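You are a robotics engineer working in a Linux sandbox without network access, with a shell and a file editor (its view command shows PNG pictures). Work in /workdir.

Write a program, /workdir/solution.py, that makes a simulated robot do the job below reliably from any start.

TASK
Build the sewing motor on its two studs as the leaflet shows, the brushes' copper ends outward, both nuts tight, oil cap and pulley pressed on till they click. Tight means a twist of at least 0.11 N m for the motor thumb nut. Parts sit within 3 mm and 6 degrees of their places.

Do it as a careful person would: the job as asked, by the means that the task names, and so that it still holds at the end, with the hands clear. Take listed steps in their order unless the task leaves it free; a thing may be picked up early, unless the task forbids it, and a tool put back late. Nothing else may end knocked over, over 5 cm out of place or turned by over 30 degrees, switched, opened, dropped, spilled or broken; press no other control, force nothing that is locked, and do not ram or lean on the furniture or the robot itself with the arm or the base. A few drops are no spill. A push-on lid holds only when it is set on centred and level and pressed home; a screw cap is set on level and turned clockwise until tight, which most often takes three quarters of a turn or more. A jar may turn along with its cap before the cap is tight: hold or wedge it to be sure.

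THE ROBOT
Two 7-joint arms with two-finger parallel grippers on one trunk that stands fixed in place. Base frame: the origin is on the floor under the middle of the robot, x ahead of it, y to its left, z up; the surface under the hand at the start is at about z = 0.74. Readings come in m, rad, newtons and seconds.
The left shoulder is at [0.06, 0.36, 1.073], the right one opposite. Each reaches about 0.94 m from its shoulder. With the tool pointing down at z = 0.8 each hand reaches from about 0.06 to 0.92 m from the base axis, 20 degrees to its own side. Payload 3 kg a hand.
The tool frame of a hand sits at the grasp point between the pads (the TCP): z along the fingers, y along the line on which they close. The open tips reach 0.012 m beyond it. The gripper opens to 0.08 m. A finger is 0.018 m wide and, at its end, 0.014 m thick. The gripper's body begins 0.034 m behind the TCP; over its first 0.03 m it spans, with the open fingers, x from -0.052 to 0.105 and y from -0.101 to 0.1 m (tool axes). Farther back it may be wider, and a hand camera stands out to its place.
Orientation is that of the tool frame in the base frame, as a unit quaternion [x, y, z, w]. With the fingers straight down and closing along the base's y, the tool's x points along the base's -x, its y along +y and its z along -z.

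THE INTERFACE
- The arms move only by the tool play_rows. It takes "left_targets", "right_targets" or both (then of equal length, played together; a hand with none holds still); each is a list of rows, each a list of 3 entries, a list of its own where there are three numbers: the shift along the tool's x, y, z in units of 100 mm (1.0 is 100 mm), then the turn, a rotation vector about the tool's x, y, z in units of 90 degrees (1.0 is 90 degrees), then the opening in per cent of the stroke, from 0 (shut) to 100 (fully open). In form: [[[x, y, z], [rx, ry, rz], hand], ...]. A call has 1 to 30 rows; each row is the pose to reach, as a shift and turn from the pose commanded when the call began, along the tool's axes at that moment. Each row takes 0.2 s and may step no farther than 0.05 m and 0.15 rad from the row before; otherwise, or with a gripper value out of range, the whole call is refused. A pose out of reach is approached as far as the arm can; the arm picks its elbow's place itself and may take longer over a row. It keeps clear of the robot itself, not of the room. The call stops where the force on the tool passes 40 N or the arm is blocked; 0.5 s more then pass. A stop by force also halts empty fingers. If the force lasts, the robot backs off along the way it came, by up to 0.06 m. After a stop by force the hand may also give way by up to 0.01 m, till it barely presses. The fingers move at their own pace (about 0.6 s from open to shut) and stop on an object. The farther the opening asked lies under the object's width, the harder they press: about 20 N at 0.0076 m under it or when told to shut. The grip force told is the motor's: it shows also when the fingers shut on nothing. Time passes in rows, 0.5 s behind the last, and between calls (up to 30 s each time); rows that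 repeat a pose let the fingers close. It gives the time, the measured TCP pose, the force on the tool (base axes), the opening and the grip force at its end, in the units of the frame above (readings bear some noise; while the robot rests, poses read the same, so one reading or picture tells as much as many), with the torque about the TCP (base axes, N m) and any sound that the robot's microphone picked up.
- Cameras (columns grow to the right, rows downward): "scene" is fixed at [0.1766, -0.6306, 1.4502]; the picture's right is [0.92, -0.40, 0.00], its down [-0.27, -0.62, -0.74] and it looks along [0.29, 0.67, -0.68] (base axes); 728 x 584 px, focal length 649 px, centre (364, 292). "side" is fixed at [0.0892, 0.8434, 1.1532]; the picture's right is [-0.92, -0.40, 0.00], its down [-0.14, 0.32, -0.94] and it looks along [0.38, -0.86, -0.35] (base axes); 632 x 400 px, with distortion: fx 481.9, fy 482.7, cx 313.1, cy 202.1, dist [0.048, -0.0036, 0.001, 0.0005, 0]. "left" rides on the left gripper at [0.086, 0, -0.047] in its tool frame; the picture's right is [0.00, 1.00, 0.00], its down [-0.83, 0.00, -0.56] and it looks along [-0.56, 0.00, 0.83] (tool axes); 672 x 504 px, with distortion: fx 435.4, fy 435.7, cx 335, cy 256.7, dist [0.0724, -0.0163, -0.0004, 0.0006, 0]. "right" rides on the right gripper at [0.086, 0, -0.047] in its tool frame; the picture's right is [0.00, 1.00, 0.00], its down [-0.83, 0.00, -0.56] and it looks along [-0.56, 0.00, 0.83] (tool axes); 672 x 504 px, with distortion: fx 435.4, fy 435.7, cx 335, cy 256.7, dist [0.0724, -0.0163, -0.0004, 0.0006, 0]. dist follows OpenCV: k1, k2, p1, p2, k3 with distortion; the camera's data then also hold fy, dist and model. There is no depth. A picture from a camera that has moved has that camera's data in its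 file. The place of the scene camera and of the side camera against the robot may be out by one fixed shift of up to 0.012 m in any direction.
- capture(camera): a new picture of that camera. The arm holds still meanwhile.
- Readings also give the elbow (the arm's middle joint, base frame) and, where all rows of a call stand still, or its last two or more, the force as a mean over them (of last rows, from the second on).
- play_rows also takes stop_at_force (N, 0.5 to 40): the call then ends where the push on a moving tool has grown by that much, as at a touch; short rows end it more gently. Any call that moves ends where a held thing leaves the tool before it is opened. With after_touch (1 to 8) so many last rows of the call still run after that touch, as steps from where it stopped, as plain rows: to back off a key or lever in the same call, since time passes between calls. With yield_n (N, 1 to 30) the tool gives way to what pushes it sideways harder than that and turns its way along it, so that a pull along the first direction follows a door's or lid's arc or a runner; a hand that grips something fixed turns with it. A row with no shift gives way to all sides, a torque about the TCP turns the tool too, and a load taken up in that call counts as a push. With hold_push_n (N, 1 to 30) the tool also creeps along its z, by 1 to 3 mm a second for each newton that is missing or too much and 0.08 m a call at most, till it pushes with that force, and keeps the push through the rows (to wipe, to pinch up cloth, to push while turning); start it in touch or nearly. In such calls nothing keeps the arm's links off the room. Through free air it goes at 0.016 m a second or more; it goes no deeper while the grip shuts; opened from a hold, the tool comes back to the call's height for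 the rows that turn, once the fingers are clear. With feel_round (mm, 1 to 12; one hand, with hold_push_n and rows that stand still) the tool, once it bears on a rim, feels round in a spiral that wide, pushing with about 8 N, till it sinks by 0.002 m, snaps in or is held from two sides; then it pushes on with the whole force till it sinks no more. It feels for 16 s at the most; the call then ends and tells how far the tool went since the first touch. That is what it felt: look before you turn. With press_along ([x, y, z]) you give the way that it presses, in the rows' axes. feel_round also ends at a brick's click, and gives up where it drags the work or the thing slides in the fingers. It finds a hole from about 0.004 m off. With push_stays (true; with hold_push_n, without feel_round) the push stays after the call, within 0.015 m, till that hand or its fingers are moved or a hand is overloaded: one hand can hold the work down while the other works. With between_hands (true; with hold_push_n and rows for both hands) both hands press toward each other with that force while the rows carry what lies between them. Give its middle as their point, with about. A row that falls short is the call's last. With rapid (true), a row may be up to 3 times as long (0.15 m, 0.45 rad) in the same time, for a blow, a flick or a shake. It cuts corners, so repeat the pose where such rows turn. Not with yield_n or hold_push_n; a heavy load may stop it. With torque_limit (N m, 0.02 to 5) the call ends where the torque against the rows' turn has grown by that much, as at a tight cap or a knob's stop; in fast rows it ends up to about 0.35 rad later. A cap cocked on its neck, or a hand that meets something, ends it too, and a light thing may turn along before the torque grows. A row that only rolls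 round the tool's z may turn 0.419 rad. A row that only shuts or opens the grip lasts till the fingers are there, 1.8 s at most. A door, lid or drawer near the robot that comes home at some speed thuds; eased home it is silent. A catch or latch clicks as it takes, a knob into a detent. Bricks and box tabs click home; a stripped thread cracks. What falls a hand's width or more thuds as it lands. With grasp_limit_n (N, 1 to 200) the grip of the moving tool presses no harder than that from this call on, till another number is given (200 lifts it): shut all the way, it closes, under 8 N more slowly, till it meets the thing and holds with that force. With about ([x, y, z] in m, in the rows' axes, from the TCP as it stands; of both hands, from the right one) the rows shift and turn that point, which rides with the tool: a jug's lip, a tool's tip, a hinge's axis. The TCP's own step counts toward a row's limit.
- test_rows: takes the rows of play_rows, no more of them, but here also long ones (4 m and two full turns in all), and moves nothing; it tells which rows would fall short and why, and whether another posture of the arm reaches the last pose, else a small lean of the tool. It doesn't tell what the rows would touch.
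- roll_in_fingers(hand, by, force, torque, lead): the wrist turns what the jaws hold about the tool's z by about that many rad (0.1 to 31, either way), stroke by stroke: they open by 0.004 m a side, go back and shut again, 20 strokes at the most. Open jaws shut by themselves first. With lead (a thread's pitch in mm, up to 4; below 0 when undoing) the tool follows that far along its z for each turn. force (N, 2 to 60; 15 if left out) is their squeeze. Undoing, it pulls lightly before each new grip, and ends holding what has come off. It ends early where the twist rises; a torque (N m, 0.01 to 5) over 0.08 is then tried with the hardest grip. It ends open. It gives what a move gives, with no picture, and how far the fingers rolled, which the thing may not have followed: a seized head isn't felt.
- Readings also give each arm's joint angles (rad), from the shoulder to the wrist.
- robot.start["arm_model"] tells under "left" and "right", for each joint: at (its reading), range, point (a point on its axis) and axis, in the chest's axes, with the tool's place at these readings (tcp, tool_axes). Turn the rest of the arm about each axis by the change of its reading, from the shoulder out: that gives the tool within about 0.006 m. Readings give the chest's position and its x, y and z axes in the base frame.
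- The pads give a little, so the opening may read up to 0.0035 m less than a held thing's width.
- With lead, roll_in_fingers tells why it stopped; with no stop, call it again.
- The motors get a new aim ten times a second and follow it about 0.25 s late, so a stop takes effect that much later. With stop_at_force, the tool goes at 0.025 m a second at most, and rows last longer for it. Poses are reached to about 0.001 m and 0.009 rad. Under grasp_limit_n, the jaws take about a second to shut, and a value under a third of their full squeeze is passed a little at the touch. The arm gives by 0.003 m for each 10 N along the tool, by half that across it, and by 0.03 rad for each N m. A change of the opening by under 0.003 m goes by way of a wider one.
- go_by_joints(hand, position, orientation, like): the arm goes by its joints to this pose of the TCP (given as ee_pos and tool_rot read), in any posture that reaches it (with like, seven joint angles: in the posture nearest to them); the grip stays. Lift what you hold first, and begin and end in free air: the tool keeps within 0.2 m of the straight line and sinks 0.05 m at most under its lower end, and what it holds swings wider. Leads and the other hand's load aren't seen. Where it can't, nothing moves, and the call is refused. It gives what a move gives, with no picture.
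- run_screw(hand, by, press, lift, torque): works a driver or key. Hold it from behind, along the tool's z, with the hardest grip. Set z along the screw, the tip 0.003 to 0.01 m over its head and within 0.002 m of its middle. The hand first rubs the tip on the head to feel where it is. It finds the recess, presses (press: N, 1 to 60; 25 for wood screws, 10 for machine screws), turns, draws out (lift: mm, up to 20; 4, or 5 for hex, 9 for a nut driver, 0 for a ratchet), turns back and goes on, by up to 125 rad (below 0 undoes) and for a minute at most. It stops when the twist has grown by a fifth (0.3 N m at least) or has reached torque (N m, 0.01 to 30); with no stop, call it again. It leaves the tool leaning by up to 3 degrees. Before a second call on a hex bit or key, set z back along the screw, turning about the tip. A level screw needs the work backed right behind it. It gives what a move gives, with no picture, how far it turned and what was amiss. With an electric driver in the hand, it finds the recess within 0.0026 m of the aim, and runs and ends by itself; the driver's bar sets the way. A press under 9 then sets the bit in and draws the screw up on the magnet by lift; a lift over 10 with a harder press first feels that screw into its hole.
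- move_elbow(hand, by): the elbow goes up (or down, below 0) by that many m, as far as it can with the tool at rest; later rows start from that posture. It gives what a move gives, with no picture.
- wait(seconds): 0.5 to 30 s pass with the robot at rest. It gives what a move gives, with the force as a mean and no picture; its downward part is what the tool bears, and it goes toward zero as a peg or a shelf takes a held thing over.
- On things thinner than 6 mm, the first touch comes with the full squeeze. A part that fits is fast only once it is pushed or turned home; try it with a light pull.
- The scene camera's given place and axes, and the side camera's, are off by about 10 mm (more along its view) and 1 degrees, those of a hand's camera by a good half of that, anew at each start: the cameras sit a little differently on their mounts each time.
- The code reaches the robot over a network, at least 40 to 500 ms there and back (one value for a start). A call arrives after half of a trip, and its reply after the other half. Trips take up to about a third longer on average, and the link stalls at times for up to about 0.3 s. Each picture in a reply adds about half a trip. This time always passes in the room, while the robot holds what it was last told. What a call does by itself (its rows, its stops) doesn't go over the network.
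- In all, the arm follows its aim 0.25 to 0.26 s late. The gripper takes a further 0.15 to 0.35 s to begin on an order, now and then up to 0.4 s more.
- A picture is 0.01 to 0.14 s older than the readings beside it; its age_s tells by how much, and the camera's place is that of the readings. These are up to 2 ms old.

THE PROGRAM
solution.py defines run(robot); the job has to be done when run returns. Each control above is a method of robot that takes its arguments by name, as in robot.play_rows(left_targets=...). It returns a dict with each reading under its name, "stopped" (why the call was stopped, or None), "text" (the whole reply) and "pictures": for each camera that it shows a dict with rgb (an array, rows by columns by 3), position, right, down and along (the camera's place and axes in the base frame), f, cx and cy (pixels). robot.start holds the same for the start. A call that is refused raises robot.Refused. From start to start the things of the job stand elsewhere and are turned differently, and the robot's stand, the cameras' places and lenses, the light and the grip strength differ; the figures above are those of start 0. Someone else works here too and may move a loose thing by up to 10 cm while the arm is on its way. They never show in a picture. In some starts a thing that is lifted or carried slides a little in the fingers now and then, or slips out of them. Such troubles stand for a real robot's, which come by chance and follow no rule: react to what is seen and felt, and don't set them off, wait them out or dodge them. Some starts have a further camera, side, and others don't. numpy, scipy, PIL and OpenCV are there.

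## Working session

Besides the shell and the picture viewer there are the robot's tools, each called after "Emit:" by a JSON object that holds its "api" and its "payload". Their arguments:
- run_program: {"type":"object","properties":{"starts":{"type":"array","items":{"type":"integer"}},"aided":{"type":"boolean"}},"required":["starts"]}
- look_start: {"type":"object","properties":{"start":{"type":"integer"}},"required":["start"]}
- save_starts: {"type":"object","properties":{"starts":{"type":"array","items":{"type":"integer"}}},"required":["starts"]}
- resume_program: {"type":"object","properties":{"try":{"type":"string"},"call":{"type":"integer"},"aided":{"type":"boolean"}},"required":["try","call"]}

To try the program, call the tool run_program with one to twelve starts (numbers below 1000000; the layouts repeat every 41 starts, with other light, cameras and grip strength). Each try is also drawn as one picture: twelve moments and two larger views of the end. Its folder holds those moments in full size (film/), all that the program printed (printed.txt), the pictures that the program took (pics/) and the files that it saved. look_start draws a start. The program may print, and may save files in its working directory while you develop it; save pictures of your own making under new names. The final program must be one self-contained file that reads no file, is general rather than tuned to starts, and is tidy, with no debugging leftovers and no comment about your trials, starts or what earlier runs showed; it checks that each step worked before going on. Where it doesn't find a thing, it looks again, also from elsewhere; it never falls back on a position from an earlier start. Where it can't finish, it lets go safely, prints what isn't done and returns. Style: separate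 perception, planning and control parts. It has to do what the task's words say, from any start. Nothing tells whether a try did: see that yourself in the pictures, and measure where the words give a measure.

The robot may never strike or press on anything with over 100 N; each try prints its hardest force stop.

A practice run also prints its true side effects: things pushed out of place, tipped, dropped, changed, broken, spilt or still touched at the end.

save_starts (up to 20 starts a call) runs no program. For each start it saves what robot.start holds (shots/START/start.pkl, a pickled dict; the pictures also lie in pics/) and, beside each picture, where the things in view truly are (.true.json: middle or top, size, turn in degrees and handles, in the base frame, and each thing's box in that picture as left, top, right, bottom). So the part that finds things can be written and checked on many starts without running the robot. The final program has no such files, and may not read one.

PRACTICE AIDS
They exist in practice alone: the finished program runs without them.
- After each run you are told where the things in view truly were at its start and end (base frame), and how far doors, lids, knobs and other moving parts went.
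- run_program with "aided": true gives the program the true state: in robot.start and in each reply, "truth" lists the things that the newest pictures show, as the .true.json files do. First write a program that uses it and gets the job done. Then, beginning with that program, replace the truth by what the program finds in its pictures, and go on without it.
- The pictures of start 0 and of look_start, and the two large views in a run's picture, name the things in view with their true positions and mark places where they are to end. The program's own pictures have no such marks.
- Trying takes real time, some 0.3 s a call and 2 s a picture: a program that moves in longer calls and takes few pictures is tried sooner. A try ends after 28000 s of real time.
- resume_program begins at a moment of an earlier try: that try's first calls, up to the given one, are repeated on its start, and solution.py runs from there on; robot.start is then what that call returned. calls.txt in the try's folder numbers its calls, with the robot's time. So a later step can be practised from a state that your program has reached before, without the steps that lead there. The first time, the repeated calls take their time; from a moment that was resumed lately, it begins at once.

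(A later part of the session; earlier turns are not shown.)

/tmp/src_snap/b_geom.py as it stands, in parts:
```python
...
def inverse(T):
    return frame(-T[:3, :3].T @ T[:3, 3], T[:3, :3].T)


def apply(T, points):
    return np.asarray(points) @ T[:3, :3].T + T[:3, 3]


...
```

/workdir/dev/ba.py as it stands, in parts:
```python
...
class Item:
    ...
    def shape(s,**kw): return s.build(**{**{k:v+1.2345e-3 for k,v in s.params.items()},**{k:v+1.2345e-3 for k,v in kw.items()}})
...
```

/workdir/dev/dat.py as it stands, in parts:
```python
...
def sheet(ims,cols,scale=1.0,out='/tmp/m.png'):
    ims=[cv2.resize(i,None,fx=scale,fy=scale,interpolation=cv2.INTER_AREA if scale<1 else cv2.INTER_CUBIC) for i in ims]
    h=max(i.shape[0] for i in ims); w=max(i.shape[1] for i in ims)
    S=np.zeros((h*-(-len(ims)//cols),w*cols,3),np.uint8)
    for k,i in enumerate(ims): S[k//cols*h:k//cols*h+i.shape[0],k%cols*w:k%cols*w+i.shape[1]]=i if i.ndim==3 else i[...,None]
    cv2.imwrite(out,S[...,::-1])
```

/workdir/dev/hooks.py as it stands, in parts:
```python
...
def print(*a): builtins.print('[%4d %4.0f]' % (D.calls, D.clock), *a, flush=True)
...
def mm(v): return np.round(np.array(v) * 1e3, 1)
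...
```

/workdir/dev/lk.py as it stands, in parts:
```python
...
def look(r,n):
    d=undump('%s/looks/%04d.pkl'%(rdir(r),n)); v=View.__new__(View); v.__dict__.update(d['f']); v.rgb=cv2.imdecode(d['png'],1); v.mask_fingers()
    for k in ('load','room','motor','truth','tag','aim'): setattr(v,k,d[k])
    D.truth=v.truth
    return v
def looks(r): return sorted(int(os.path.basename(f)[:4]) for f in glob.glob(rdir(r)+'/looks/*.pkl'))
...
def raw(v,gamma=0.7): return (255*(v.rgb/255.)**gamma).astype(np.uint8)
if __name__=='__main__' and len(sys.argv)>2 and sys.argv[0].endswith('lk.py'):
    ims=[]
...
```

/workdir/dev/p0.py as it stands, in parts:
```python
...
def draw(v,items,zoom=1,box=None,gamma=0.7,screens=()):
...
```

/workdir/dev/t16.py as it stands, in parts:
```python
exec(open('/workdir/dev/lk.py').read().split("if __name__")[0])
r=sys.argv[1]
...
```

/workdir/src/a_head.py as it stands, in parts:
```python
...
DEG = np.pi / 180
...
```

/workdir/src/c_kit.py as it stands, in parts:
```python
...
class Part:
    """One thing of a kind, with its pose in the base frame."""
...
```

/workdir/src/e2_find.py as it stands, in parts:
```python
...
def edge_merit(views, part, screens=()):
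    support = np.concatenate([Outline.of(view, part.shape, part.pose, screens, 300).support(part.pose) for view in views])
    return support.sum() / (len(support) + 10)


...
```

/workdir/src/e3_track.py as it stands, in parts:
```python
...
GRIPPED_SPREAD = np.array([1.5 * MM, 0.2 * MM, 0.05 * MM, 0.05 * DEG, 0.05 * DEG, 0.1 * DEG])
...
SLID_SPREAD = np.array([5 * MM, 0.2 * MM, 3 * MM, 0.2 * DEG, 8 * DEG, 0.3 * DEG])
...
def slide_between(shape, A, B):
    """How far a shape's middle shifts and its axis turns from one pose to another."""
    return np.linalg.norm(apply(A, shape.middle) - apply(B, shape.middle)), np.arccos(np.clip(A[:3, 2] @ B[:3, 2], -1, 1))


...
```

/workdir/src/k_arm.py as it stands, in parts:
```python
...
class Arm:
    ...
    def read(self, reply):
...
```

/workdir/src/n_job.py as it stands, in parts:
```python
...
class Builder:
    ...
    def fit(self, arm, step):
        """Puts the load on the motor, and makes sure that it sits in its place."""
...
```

View /tmp/m.png

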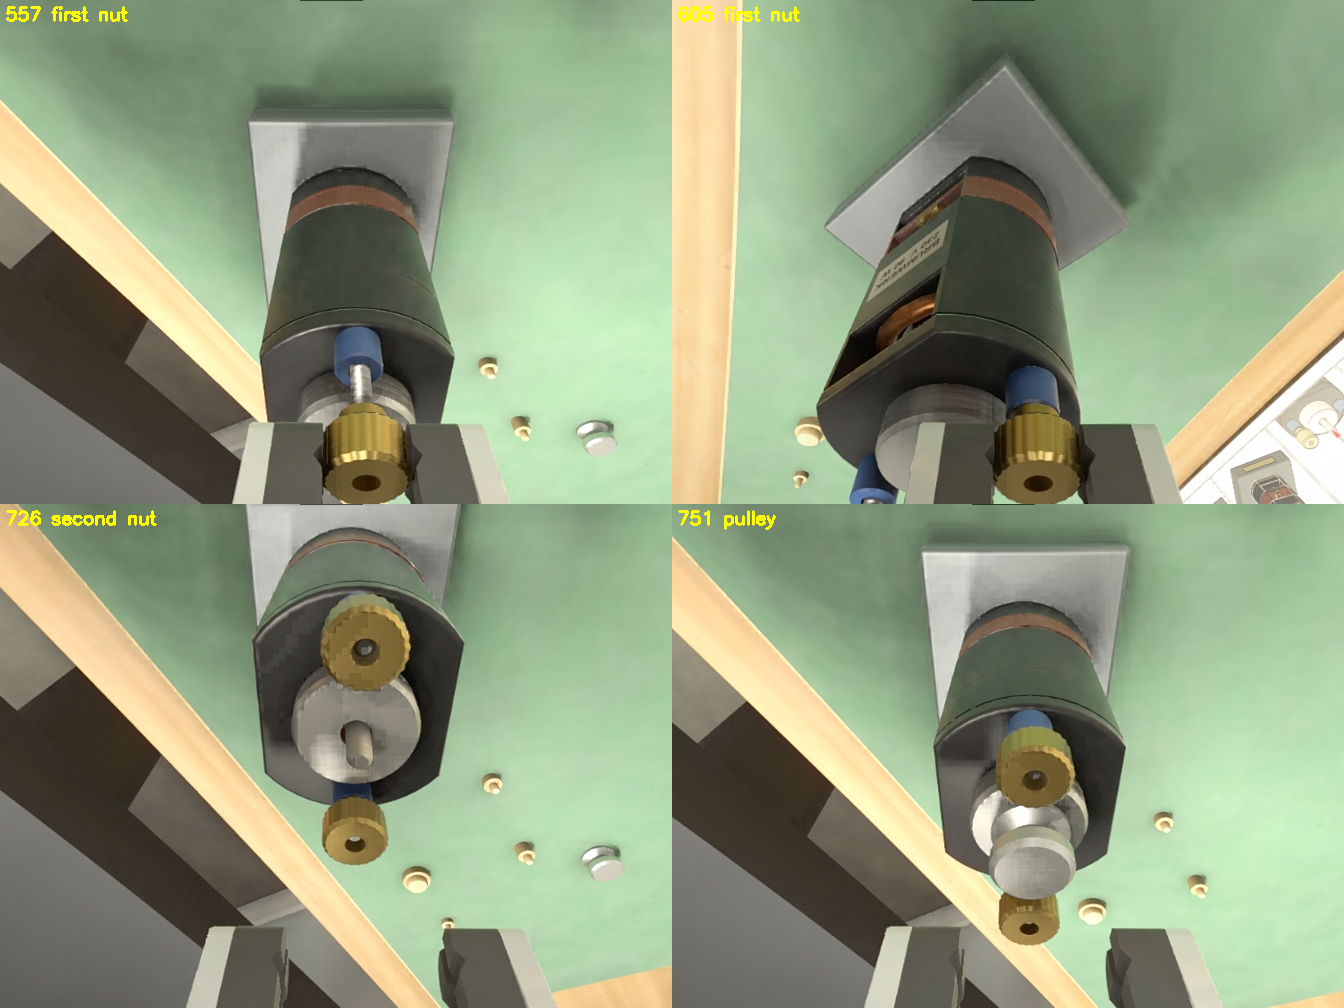

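View /workdir/runs/025_start0/film.png

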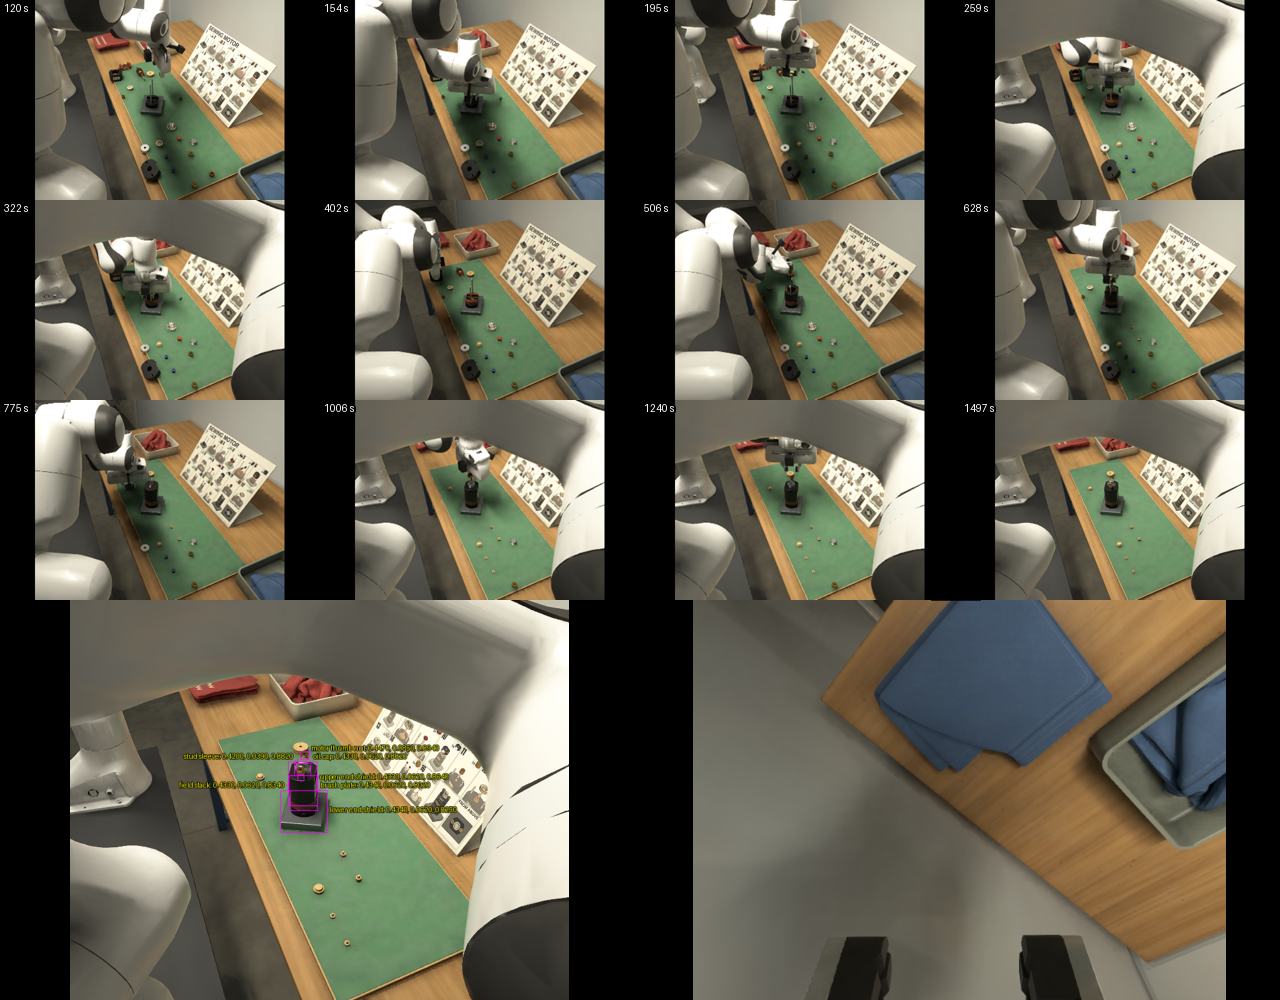

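```bash
cd /workdir; export OMP_NUM_THREADS=1 OPENBLAS_NUM_THREADS=1; cat > dev/t17.py <<'EOF'
exec(open('/workdir/dev/lk.py').read().split("if __name__")[0])
r=sys.argv[1]; ims=[]
for n in looks(r):
    v=look(r,n)
    if not v.load or n>560: continue
    L=v.load; sc=v.motor.parts
    out=[]
    for sp in (GRIPPED_SPREAD,SLID_SPREAD):
        T=inverse(v.tool)@fit([v],L.shape,v.tool@L.in_hand,sp,v.tool[:3,:3],sc,(6,4,3,2))
        out+= [mm(apply(T,L.shape.middle)-apply(L.in_hand,L.shape.middle)),'%.1fdeg m%.2f'%(slide_between(L.shape,T,L.in_hand)[1]/DEG,edge_merit([v],Part(L.kind,v.tool@T),sc))]
    print(n,v.camera.side[0],v.tag,mm(L.in_hand[:3,3]),'m%.2f'%edge_merit([v],Part(L.kind,v.tool@L.in_hand),sc),*out)
    if n in (81,112,317,345,468,164):
        ims.append(draw(v,[(L.shape,v.tool@L.in_hand)],3,((335,420),110),screens=sc))
sheet(ims,3,0.7)
EOF
python dev/t17.py 024
```

```text
81 r lower bush [ 0.5 -0.  21.2] m0.59 [-0.   0.1  0. ] 0.0deg m0.59 [-1.5 -0.   0.9] 0.6deg m0.69
85 r lower bush [ 0.5 -0.  21.2] m0.47 [-0.  0. -0.] 0.0deg m0.47 [ 0.  -0.  -0.1] 0.9deg m0.50
91 r lower bush [ 0.5 -0.  21.2] m0.40 [-0.   0.1  0. ] 0.0deg m0.40 [ 0.4 -0.  -0.5] 1.8deg m0.45
112 r lower wick [-0.6 -0.1 14.8] m0.51 [ 0. -0.  0.] 0.0deg m0.51 [-0.8 -0.   0.6] 0.5deg m0.51
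116 r lower wick [-0.6 -0.1 14.8] m0.55 [ 0. -0. -0.] 0.0deg m0.55 [ 1.3 -0.  -0.8] 1.1deg m0.64
138 l brush plate [ 0.1 -0.1 13.1] m0.42 [-0.1  0.1  0. ] 0.0deg m0.45 [-0.3  0.2 -0. ] 0.7deg m0.53
142 l brush plate [ 0.1 -0.1 13.1] m0.42 [-0.1  0.1 -0. ] 0.0deg m0.44 [-0.3  0.2 -0. ] 0.7deg m0.50
164 l first brush [ 0.3  0.4 18.1] m0.61 [-0.1  0.  -0. ] 0.0deg m0.62 [ 0.1  0.  -0.1] 1.3deg m0.65
168 l first brush [ 0.3  0.4 18.1] m0.58 [ 0.  -0.1 -0. ] 0.0deg m0.59 [ 0.7 -0.1 -0.5] 1.4deg m0.64
178 l first brush [ 0.3  0.4 18.1] m0.57 [ 0.1 -0.1 -0. ] 0.0deg m0.58 [ 0.8 -0.1 -0.5] 1.5deg m0.64
205 l second brush [ 0.8 -0.3 18.1] m0.62 [-0.   0.1 -0. ] 0.0deg m0.68 [ 0.   0.1 -0. ] 0.7deg m0.69
209 l second brush [ 0.8 -0.3 18.1] m0.58 [ 0.   0.1 -0. ] 0.0deg m0.61 [ 0.6  0.1 -0.4] 0.9deg m0.66
214 l second brush [ 0.8 -0.3 18.1] m0.55 [ 0.   0.1 -0. ] 0.0deg m0.58 [ 0.4  0.1 -0.3] 1.1deg m0.61
239 r field stack [ 0.4 -0.  33.7] m0.53 [ 0.1 -0.  -0.1] 0.0deg m0.57 [ 0.7  0.  -0.9] 0.6deg m0.78
243 r field stack [ 0.4 -0.  33.7] m0.53 [ 0.   0.  -0.1] 0.0deg m0.56 [ 0.7  0.  -0.9] 0.6deg m0.79
265 r armature [-47.5   0.1  21.7] m0.46 [-0.3 -0.1 -0.1] 0.0deg m0.62 [ 0.4 -0.1 -0.5] 0.1deg m0.75
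291 r armature [  0.9  -0.1 111.2] m0.66 [-0.  0. -0.] 0.0deg m0.67 [ 0.6  0.  -0.9] 0.3deg m0.68
295 r armature [  0.9  -0.1 111.2] m0.58 [ 0.   0.1 -0. ] 0.0deg m0.59 [ 0.7  0.  -0.8] 0.1deg m0.62
317 r fan [ 0.1 -0.  12.5] m0.24 [-0.2 -0.  -0. ] 0.0deg m0.28 [ 1.   0.  -1.2] 0.6deg m0.43
321 r fan [-1.3 -0.  12.2] m0.50 [-0. -0.  0.] 0.0deg m0.50 [-0.1 -0.   0.1] 0.1deg m0.50
345 r thrust washer [-1.5 -0.1 12.9] m0.43 [-0.1 -0.1  0. ] 0.0deg m0.46 [-1.6 -0.1  1. ] 1.0deg m0.47
349 r thrust washer [-1.5 -0.1 12.9] m0.43 [-0.1 -0.1  0. ] 0.0deg m0.44 [-1.7 -0.1  1.1] 0.8deg m0.46
378 l upper shield [ 0.3 -0.  24.8] m0.59 [-0.  -0.  -0.1] 0.0deg m0.63 [ 0.3 -0.1 -0.4] 0.0deg m0.69
382 l upper shield [ 0.3 -0.  24.8] m0.55 [-0.  -0.  -0.1] 0.0deg m0.61 [ 0.3 -0.  -0.4] 0.0deg m0.66
410 r upper bush [-1.1 -0.  19.7] m0.61 [-0.   0.1  0. ] 0.0deg m0.63 [-0.9  0.   0.5] 0.5deg m0.67
414 r upper bush [-1.1 -0.  19.7] m0.62 [0. 0. 0.] 0.0deg m0.62 [-0.4  0.   0.3] 0.3deg m0.63
437 r upper wick [-0.7 -0.1 13.5] m0.47 [-0.1 -0.   0. ] 0.0deg m0.48 [-1.9 -0.1  1.2] 1.5deg m0.49
441 r upper wick [-0.7 -0.1 13.5] m0.53 [ 0. -0. -0.] 0.0deg m0.53 [ 0.6 -0.  -0.3] 0.9deg m0.59
468 l oil cap [-0.1 -0.1 14.4] m0.40 [-0.1 -0.1 -0. ] 0.0deg m0.40 [ 1.3  0.  -0.9] 1.2deg m0.53
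472 l oil cap [-0.1 -0.1 14.4] m0.34 [-0.1 -0.1 -0. ] 0.0deg m0.33 [ 1.4  0.  -0.9] 1.3deg m0.49
495 l first sleeve [-0.4  0.1 14.8] m0.58 [-0. -0.  0.] 0.0deg m0.59 [-0.6  0.   0.5] 1.4deg m0.64
499 l first sleeve [-0.4  0.1 14.8] m0.54 [-0.  0.  0.] 0.0deg m0.53 [-0.2  0.   0.2] 1.6deg m0.58
523 l second sleeve [-0.4  0.1 15.2] m0.57 [-0.1 -0.   0. ] 0.0deg m0.60 [-1.   0.   0.7] 1.3deg m0.67
527 l second sleeve [-0.4  0.1 15.2] m0.55 [-0.1 -0.   0. ] 0.0deg m0.57 [-1.2  0.   0.8] 1.4deg m0.65
553 l first nut [ 0.   0.  17.7] m0.71 [ 0. -0. -0.] 0.0deg m0.71 [ 0.5 -0.  -0.2] 0.5deg m0.73
556 l first nut [ 0.   0.  17.7] m0.65 [ 0.  0. -0.] 0.0deg m0.65 [ 0.9 -0.  -0.5] 0.9deg m0.71
559 l first nut [ 0.   0.  17.7] m0.66 [ 0.1 -0.  -0. ] 0.0deg m0.67 [ 0.6 -0.1 -0.3] 0.5deg m0.69
```

View /tmp/m.png

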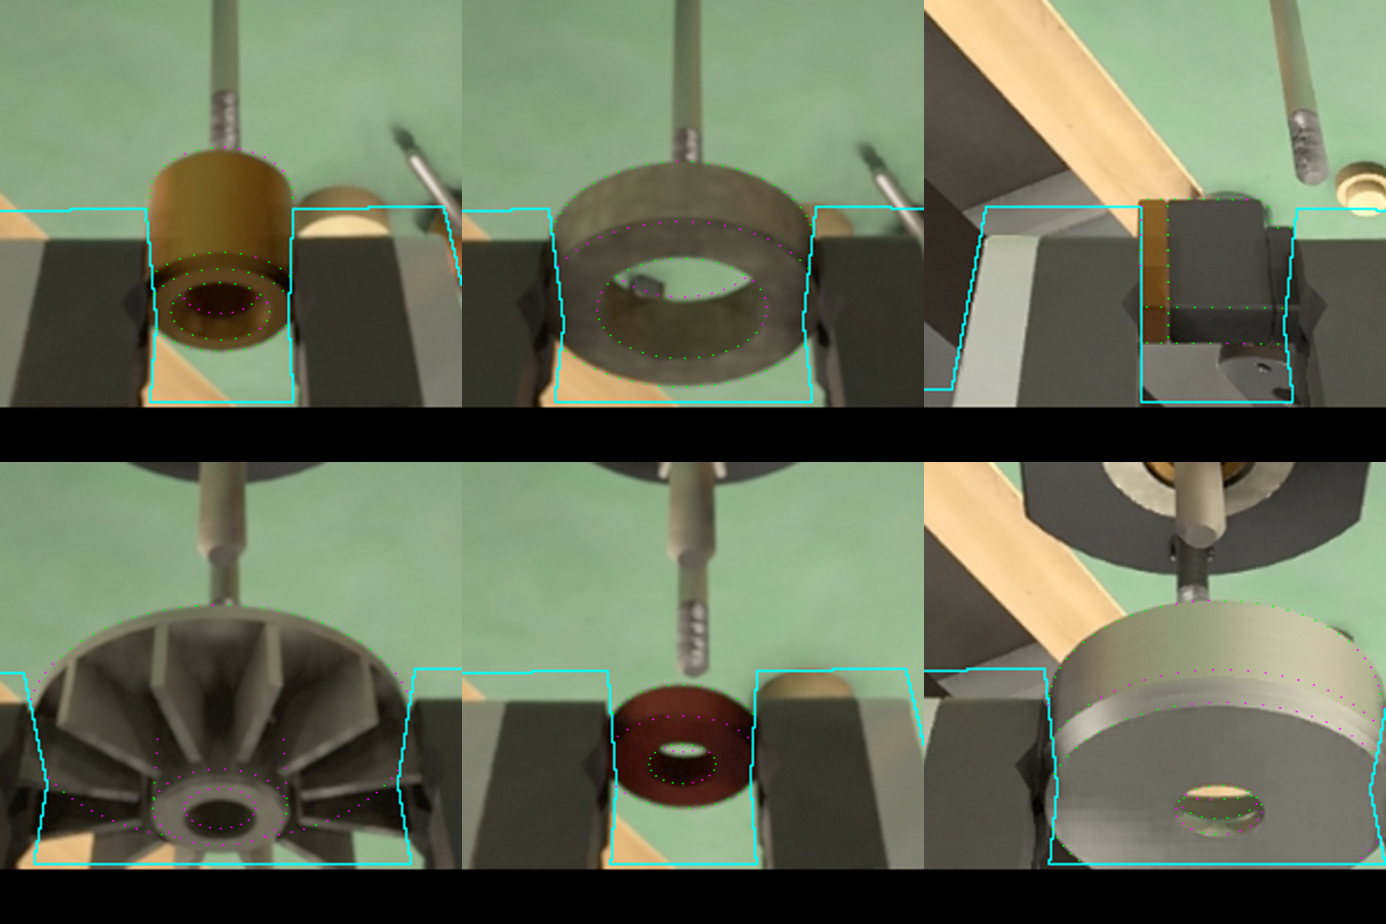

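```bash
cd /workdir; for d in runs/020_* runs/021_*; do echo $d $(stat -c '%y' $d/solution.py | cut -c12-19) $(stat -c '%y' $d/data.pkl | cut -c12-19) $(stat -c '%y' $d/film.png | cut -c12-19) $(tail -1 $d/printed.txt | cut -c1-80) $(tail -1 $d/calls.txt); done; free -m; df -h /workdir | tail -1; du -sh runs/024_start0; nproc; cat /sys/fs/cgroup/memory.max /sys/fs/cgroup/cpu.max 2>/dev/null
```

```text
runs/020_start57 22:03:40 22:07:09 00:00:00 32 203 s real; cpu 11 114 187.7 s capture
runs/020_start58 22:03:15 22:06:38 00:00:00 29 199 s real; cpu 10 98 176.3 s capture
runs/020_start59 22:03:41 22:06:46 00:00:00 29 180 s real; cpu 11 103 149.3 s capture
runs/020_start60 22:04:15 22:07:11 00:00:00 30 171 s real; cpu 11 103 146.2 s capture
runs/020_start61 22:04:15 22:07:13 00:00:00 28 173 s real; cpu 10 100 148.0 s capture
runs/020_start62 22:03:40 22:06:57 00:00:00 30 193 s real; cpu 12 104 162.8 s capture
runs/020_start63 22:04:10 22:07:21 00:00:00 29 188 s real; cpu 10 109 168.9 s capture
runs/020_start64 22:04:16 22:07:33 00:00:00 31 192 s real; cpu 9 106 193.1 s capture
runs/020_start65 22:03:14 22:06:30 00:00:00 29 191 s real; cpu 12 106 149.9 s capture
runs/020_start66 22:03:42 22:06:43 00:00:00 30 177 s real; cpu 10 100 151.7 s capture
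runs/020_start67 22:03:14 22:06:53 00:00:00 29 215 s real; cpu 11 107 195.5 s capture
runs/020_start68 22:03:13 22:06:40 00:00:00 29 202 s real; cpu 11 103 177.2 s capture
runs/021_start69 22:08:39 22:11:54 00:00:00 29 193 s real; cpu 6 96 148.6 s capture
runs/021_start70 22:09:12 22:12:44 00:00:00 28 208 s real; cpu 8 104 196.2 s capture
runs/021_start71 22:09:13 22:12:47 00:00:00 31 210 s real; cpu 8 110 184.6 s capture
runs/021_start72 22:08:38 22:11:49 00:00:00 29 189 s real; cpu 7 99 141.3 s capture
runs/021_start73 22:08:11 22:11:31 00:00:00 29 198 s real; cpu 7 102 153.2 s capture
runs/021_start74 22:08:10 22:11:37 00:00:00 30 205 s real; cpu 7 107 164.6 s capture
runs/021_start75 22:08:41 22:12:12 00:00:00 29 210 s real; cpu 7 104 175.2 s capture
runs/021_start76 22:08:10 22:11:14 00:00:00 29 182 s real; cpu 6 97 129.7 s capture
runs/021_start77 22:08:39 22:11:57 00:00:00 28 196 s real; cpu 7 99 147.4 s capture
runs/021_start78 22:09:12 22:12:08 00:00:00 28 172 s real; cpu 7 95 143.8 s capture
runs/021_start79 22:08:11 22:11:05 00:00:00 29 173 s real; cpu 6 96 135.3 s capture
runs/021_start80 22:09:13 22:12:18 00:00:00 28 182 s real; cpu 8 103 159.6 s capture
               total        used        free      shared  buff/cache   available
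Mem:            3987         347        3512          13         349        3639
Swap:              0           0           0
/dev/vda        252G  3.5G   78G   5% /
76M	runs/024_start0
2
```

```bash
cd /workdir; ls; ls src dev runs | head -120; wc -l src/*; cat dev/build.sh; cat dev/hooks.py
```

```text
dev
pics
runs
shots
solution.py
src
start0
dev:
__pycache__
all.py
ba.py
build.sh
cal.pkl
cal1.py
cal2.py
cal3.py
cal4.py
dat.py
dims.py
dims2.py
dims3.py
found.pkl
head.py
hooks.py
lib0.py
lib1.py
lib2.py
lk.py
m0.pkl
mock0.py
mont.py
near.pkl
p0.py
r12.sh
r8.sh
reach.py
resume.txt
sh.py
shapes0.py
stats.py
t1.py
t10.py
t11.py
t12.py
t13.py
t14.py
t15.py
t16.py
t17.py
t18.py
t2.py
t3.py
t4.py
t5.py
t6.py
t7.py
t8.py
t9.py
tool.py
tr.py
truth.pkl
x1.py
x2.py

runs:
003_start0
004_start0
005_start0
006_start0
007_start0
008_start0
009_start19
009_start2
009_start3
009_start4
009_start5
009_start6
010_start0
011_start0
012_start0
013_start0
014_start0
015_start0
016_start0
017_start0
018_start41
018_start42
018_start43
018_start44
019_start45
019_start46
019_start47
019_start48
019_start49
019_start50
019_start51
019_start52
019_start53
019_start54
019_start55
019_start56
020_start57
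020_start58
020_start59
020_start60
020_start61
020_start62
020_start63
020_start64
020_start65
020_start66
020_start67
020_start68
021_start69
021_start70
021_start71
021_start72
021_start73
021_start74
021_start75
021_start76
021_start77
021_start78
021_start79
021_start80
022_start0
    29 src/a_head.py
   252 src/b_geom.py
   218 src/c_kit.py
   206 src/d_view.py
   113 src/e1_calib.py
   239 src/e2_find.py
   151 src/e3_track.py
    99 src/f_kin.py
   121 src/g_room.py
    98 src/h_route.py
   318 src/i_grip.py
   171 src/k_arm.py
   114 src/m_bench.py
   250 src/n_job.py
  2379 total
#!/bin/bash
# build.sh [dev [extra.py]] : concatenates src (and the hooks) into solution.py
cd /workdir; cat src/*.py > solution.py
if [ "$1" = dev ]; then cat dev/hooks.py $2 >> solution.py; fi
python -c "import ast;ast.parse(open('solution.py').read())" && wc -l solution.py


# ---------------------------------------------------------------- development hooks
import pickle, time, os, traceback, sys, builtins
cv2.setNumThreads(1)
np.set_printoptions(precision=2, suppress=True, linewidth=220)
G = globals()
class D:
    calls = 0; clock = 0; truth = []; looks = 0; tag = ''; bench = None; last = None
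def print(*a): builtins.print('[%4d %4.0f]' % (D.calls, D.clock), *a, flush=True)
def _named():
    out = {}
    for k, v in G.items():
        if isinstance(v, type) and v.__module__ == D.__module__: out[k] = v
        if isinstance(v, Kind):
            out[k] = v; out[k + '.shape'] = v.shape
        if k in ('UP', 'DOWN', 'ON_X', 'ON_X_TOO', 'ON_Y'): out[k] = v
    return out
def dump(obj, path):
    ids = {id(v): k for k, v in _named().items()}
    class P(pickle.Pickler):
        def persistent_id(s, o): return 'robot' if isinstance(o, Spy) else ids.get(id(o))
    with open(path, 'wb') as f: P(f).dump(obj)
def undump(path, robot=None):
    names = dict(_named(), robot=robot)
    class U(pickle.Unpickler):
        def persistent_load(s, k): return names[k]
    return U(open(path, 'rb')).load()
class Spy:
    def __init__(s, r): s.r = r; s.start = r.start; s.Refused = r.Refused
    def __getattr__(s, n):
        f = getattr(s.r, n)
        def g(**k):
            D.calls += 1
            try: r = f(**k)
            except s.Refused as e:
                print('REFUSED', n, e, {a: np.array(b) for a, b in k.items() if a in ('position', 'orientation', 'like')}); raise
            D.clock = r.get('clock', D.clock); D.last = r
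            if r.get('truth'): D.truth = r['truth']
            extra = [l for l in r['text'].split('\n') if l and not l.startswith(('left', 'right', 'chest', 'clock', 'stopped', 'truth', 'taken')) and n != 'capture']
            h = k.get('hand') or ('left' if 'left_targets' in k else 'right')
            if r.get('stopped') or extra:
                print('    .', n, 'z%.1f' % (1e3 * (r[h + '_ee_pos'][2] - BOARD_Z)), 'F', np.array(r[h + '_force']), 'T', np.array(r[h + '_wrist_torque']), (r.get('stopped') or '')[:150].replace('the commanded pose now', '').replace('the force on the tool changed by as much as was asked', 'FORCE')[:110], *extra)
            return r
        return g
def wrapf(owner, name, before=None, after=None):
    f = owner[name] if isinstance(owner, dict) else getattr(owner, name)
    def g(*a, **k):
        if before: before(*a, **k)
        r = f(*a, **k)
        if after: after(r, *a, **k)
        return r
    owner.__setitem__(name, g) if isinstance(owner, dict) else setattr(owner, name, g)
def mm(v): return np.round(np.array(v) * 1e3, 1)
def lean(T): return np.arctan2(T[2, 0], -T[2, 2]) / DEG
def terr(part):
    key = {'thumb nut': 'zzz', 'upper shield': 'upper end', 'motor base': 'lower end', 'oil wick': 'wick'}.get(part.kind.name, part.kind.name)
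    c = [t for t in D.truth if key in t['name']]
    if not c: return ''
    t = min(c, key=lambda t: np.linalg.norm(t['centre'] - part.middle))
    return 'truth-%s tilt%d' % (mm(t['centre'] - part.middle), t['tilt'])
def desc(p): return 'None' if p is None else '%s at %s tilt %.0f yaw %.0f m%.2f %s' % (p.kind.name, mm(p.middle - Z * BOARD_Z), tilt_of(p.pose) / DEG, yaw_of(p.pose) / DEG, p.merit, terr(p))
def saved_look(v, arm):
    D.looks += 1; os.makedirs('looks', exist_ok=True)
    b = D.bench
    dump(dict(png=cv2.imencode('.png', v.rgb)[1], f={k: x for k, x in v.__dict__.items() if k not in ('rgb', 'usable')}, load=arm.load, room=b.room, motor=b.motor, truth=D.truth, tag=D.tag, aim=arm.aim), 'looks/%04d.pkl' % D.calls)
wrapf(Arm, 'look', after=saved_look)
wrapf(Bench, '__init__', before=lambda s, r: setattr(D, 'bench', s))
wrapf(Bench, 'survey', after=lambda r, s, *a: [print('  found', desc(p)) for p in s.room.parts if not p.on_peg])
wrapf(Bench, 'refresh', after=lambda r, s, v: print('  refresh', len(v), 'views:', [(p.kind.name, round(p.merit, 2)) for p in s.loose() if not p.on_peg]))
def at_attempt(s, step):
    D.tag = step.name; os.makedirs('state', exist_ok=True); dump(s.bench, 'state/%d.pkl' % D.calls); print('==', step.name)
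wrapf(Builder, 'attempt', before=at_attempt)
wrapf(G, 'plan_step', after=lambda p, *a: print('  plan', p.arm.side, p.part.kind.name, 'lean %.0f head %.0f c%.1f open+%.0f' % (lean(p.pick.pose), yaw_of(p.pick.pose) / DEG, p.pick.cost, 1e3 * (p.pick.opening - p.hold.width)), 'SKEW' * p.hold.askew, 'PUT lean %.0f tilt %.0f at %s' % (lean(p.put.pose), tilt_of(p.down) / DEG, mm(p.down[:2, 3])) if p.put else ''))
wrapf(G, 'resight', after=lambda r, room, v, p, *a: print('  resight', desc(r), 'moved', mm(r.middle - p.middle) if r else ''))
wrapf(G, 'measure_gripped', after=lambda r, v, p, *a: print('  gripped w%.1f' % (v.opening * 1e3), 'in hand', mm(r[:3, 3]), 'vs', mm((inverse(v.tool) @ p.pose)[:3, 3]), 'm%.2f' % edge_merit([v], Part(p.kind, v.tool @ r))))
wrapf(G, 'measure_load', after=lambda r, v, l, sc=(): print('  load m%.2f' % edge_merit([v], Part(l.kind, v.tool @ r), sc), 'w%.1f' % (v.opening * 1e3), '' if r is l.in_hand else 'SLID %s %.1f deg' % (mm(apply(r, l.shape.middle) - apply(l.in_hand, l.shape.middle)), slide_between(l.shape, r, l.in_hand)[1] / DEG)))
wrapf(Builder, 'sight_motor', after=lambda r, s, arm, st: print('  miss(tool)', mm(r @ arm.aim[:3, :3])[:2], 'z%.1f' % mm(arm.pose[2, 3] - BOARD_Z), 'pose-aim', mm((arm.pose - arm.aim)[:3, 3] @ arm.aim[:3, :3]), 'base', mm(s.motor.base.pose[:2, 3]), '%.2f' % (yaw_of(s.motor.base.pose) / DEG), 'm%.2f' % s.motor.base.merit, 'F', arm.force))
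def _push(arm, height, *a, f=Builder.push_home, **k):
    n = D.calls; r = f(arm, height, *a, **k); print('  pushed', r, 'in', D.calls - n, 'short %.1f' % mm(arm.pose[2, 3] - height), 'F', arm.force); return r
Builder.push_home = staticmethod(_push)
wrapf(G, 'measure_seated', after=lambda r, v, m, st: print('  seated', desc(r), 'off', mm(r.pose[:3, 3] - m.seat(st)[:3, 3])))
def _settle(s, by, play, f=Arm.settle):
    n, place = D.calls, s.pose[:3, 3] + by; f(s, by, play)
    if D.calls > n: print('  settled in %d: left' % (D.calls - n), mm((place - s.pose[:3, 3]) @ s.aim[:3, :3])[:2])
Arm.settle = _settle
_run = run
def run(robot):
    t0 = time.time(); spy = Spy(robot)
    try:
        if robot.start['clock'] > 0:
            d, n = open('/workdir/dev/resume.txt').read().split()[:2]
            D.calls = int(n); D.bench = bench = undump('/workdir/runs/%s/state/%s.pkl' % (d, n), spy)
            if 'experiment' in G: experiment(bench)
            else: finish(bench)
        else: _run(spy)
    except Exception: builtins.print(traceback.format_exc())
    print('END real %.0f cpu %.0f' % (time.time() - t0, time.process_time()))
```

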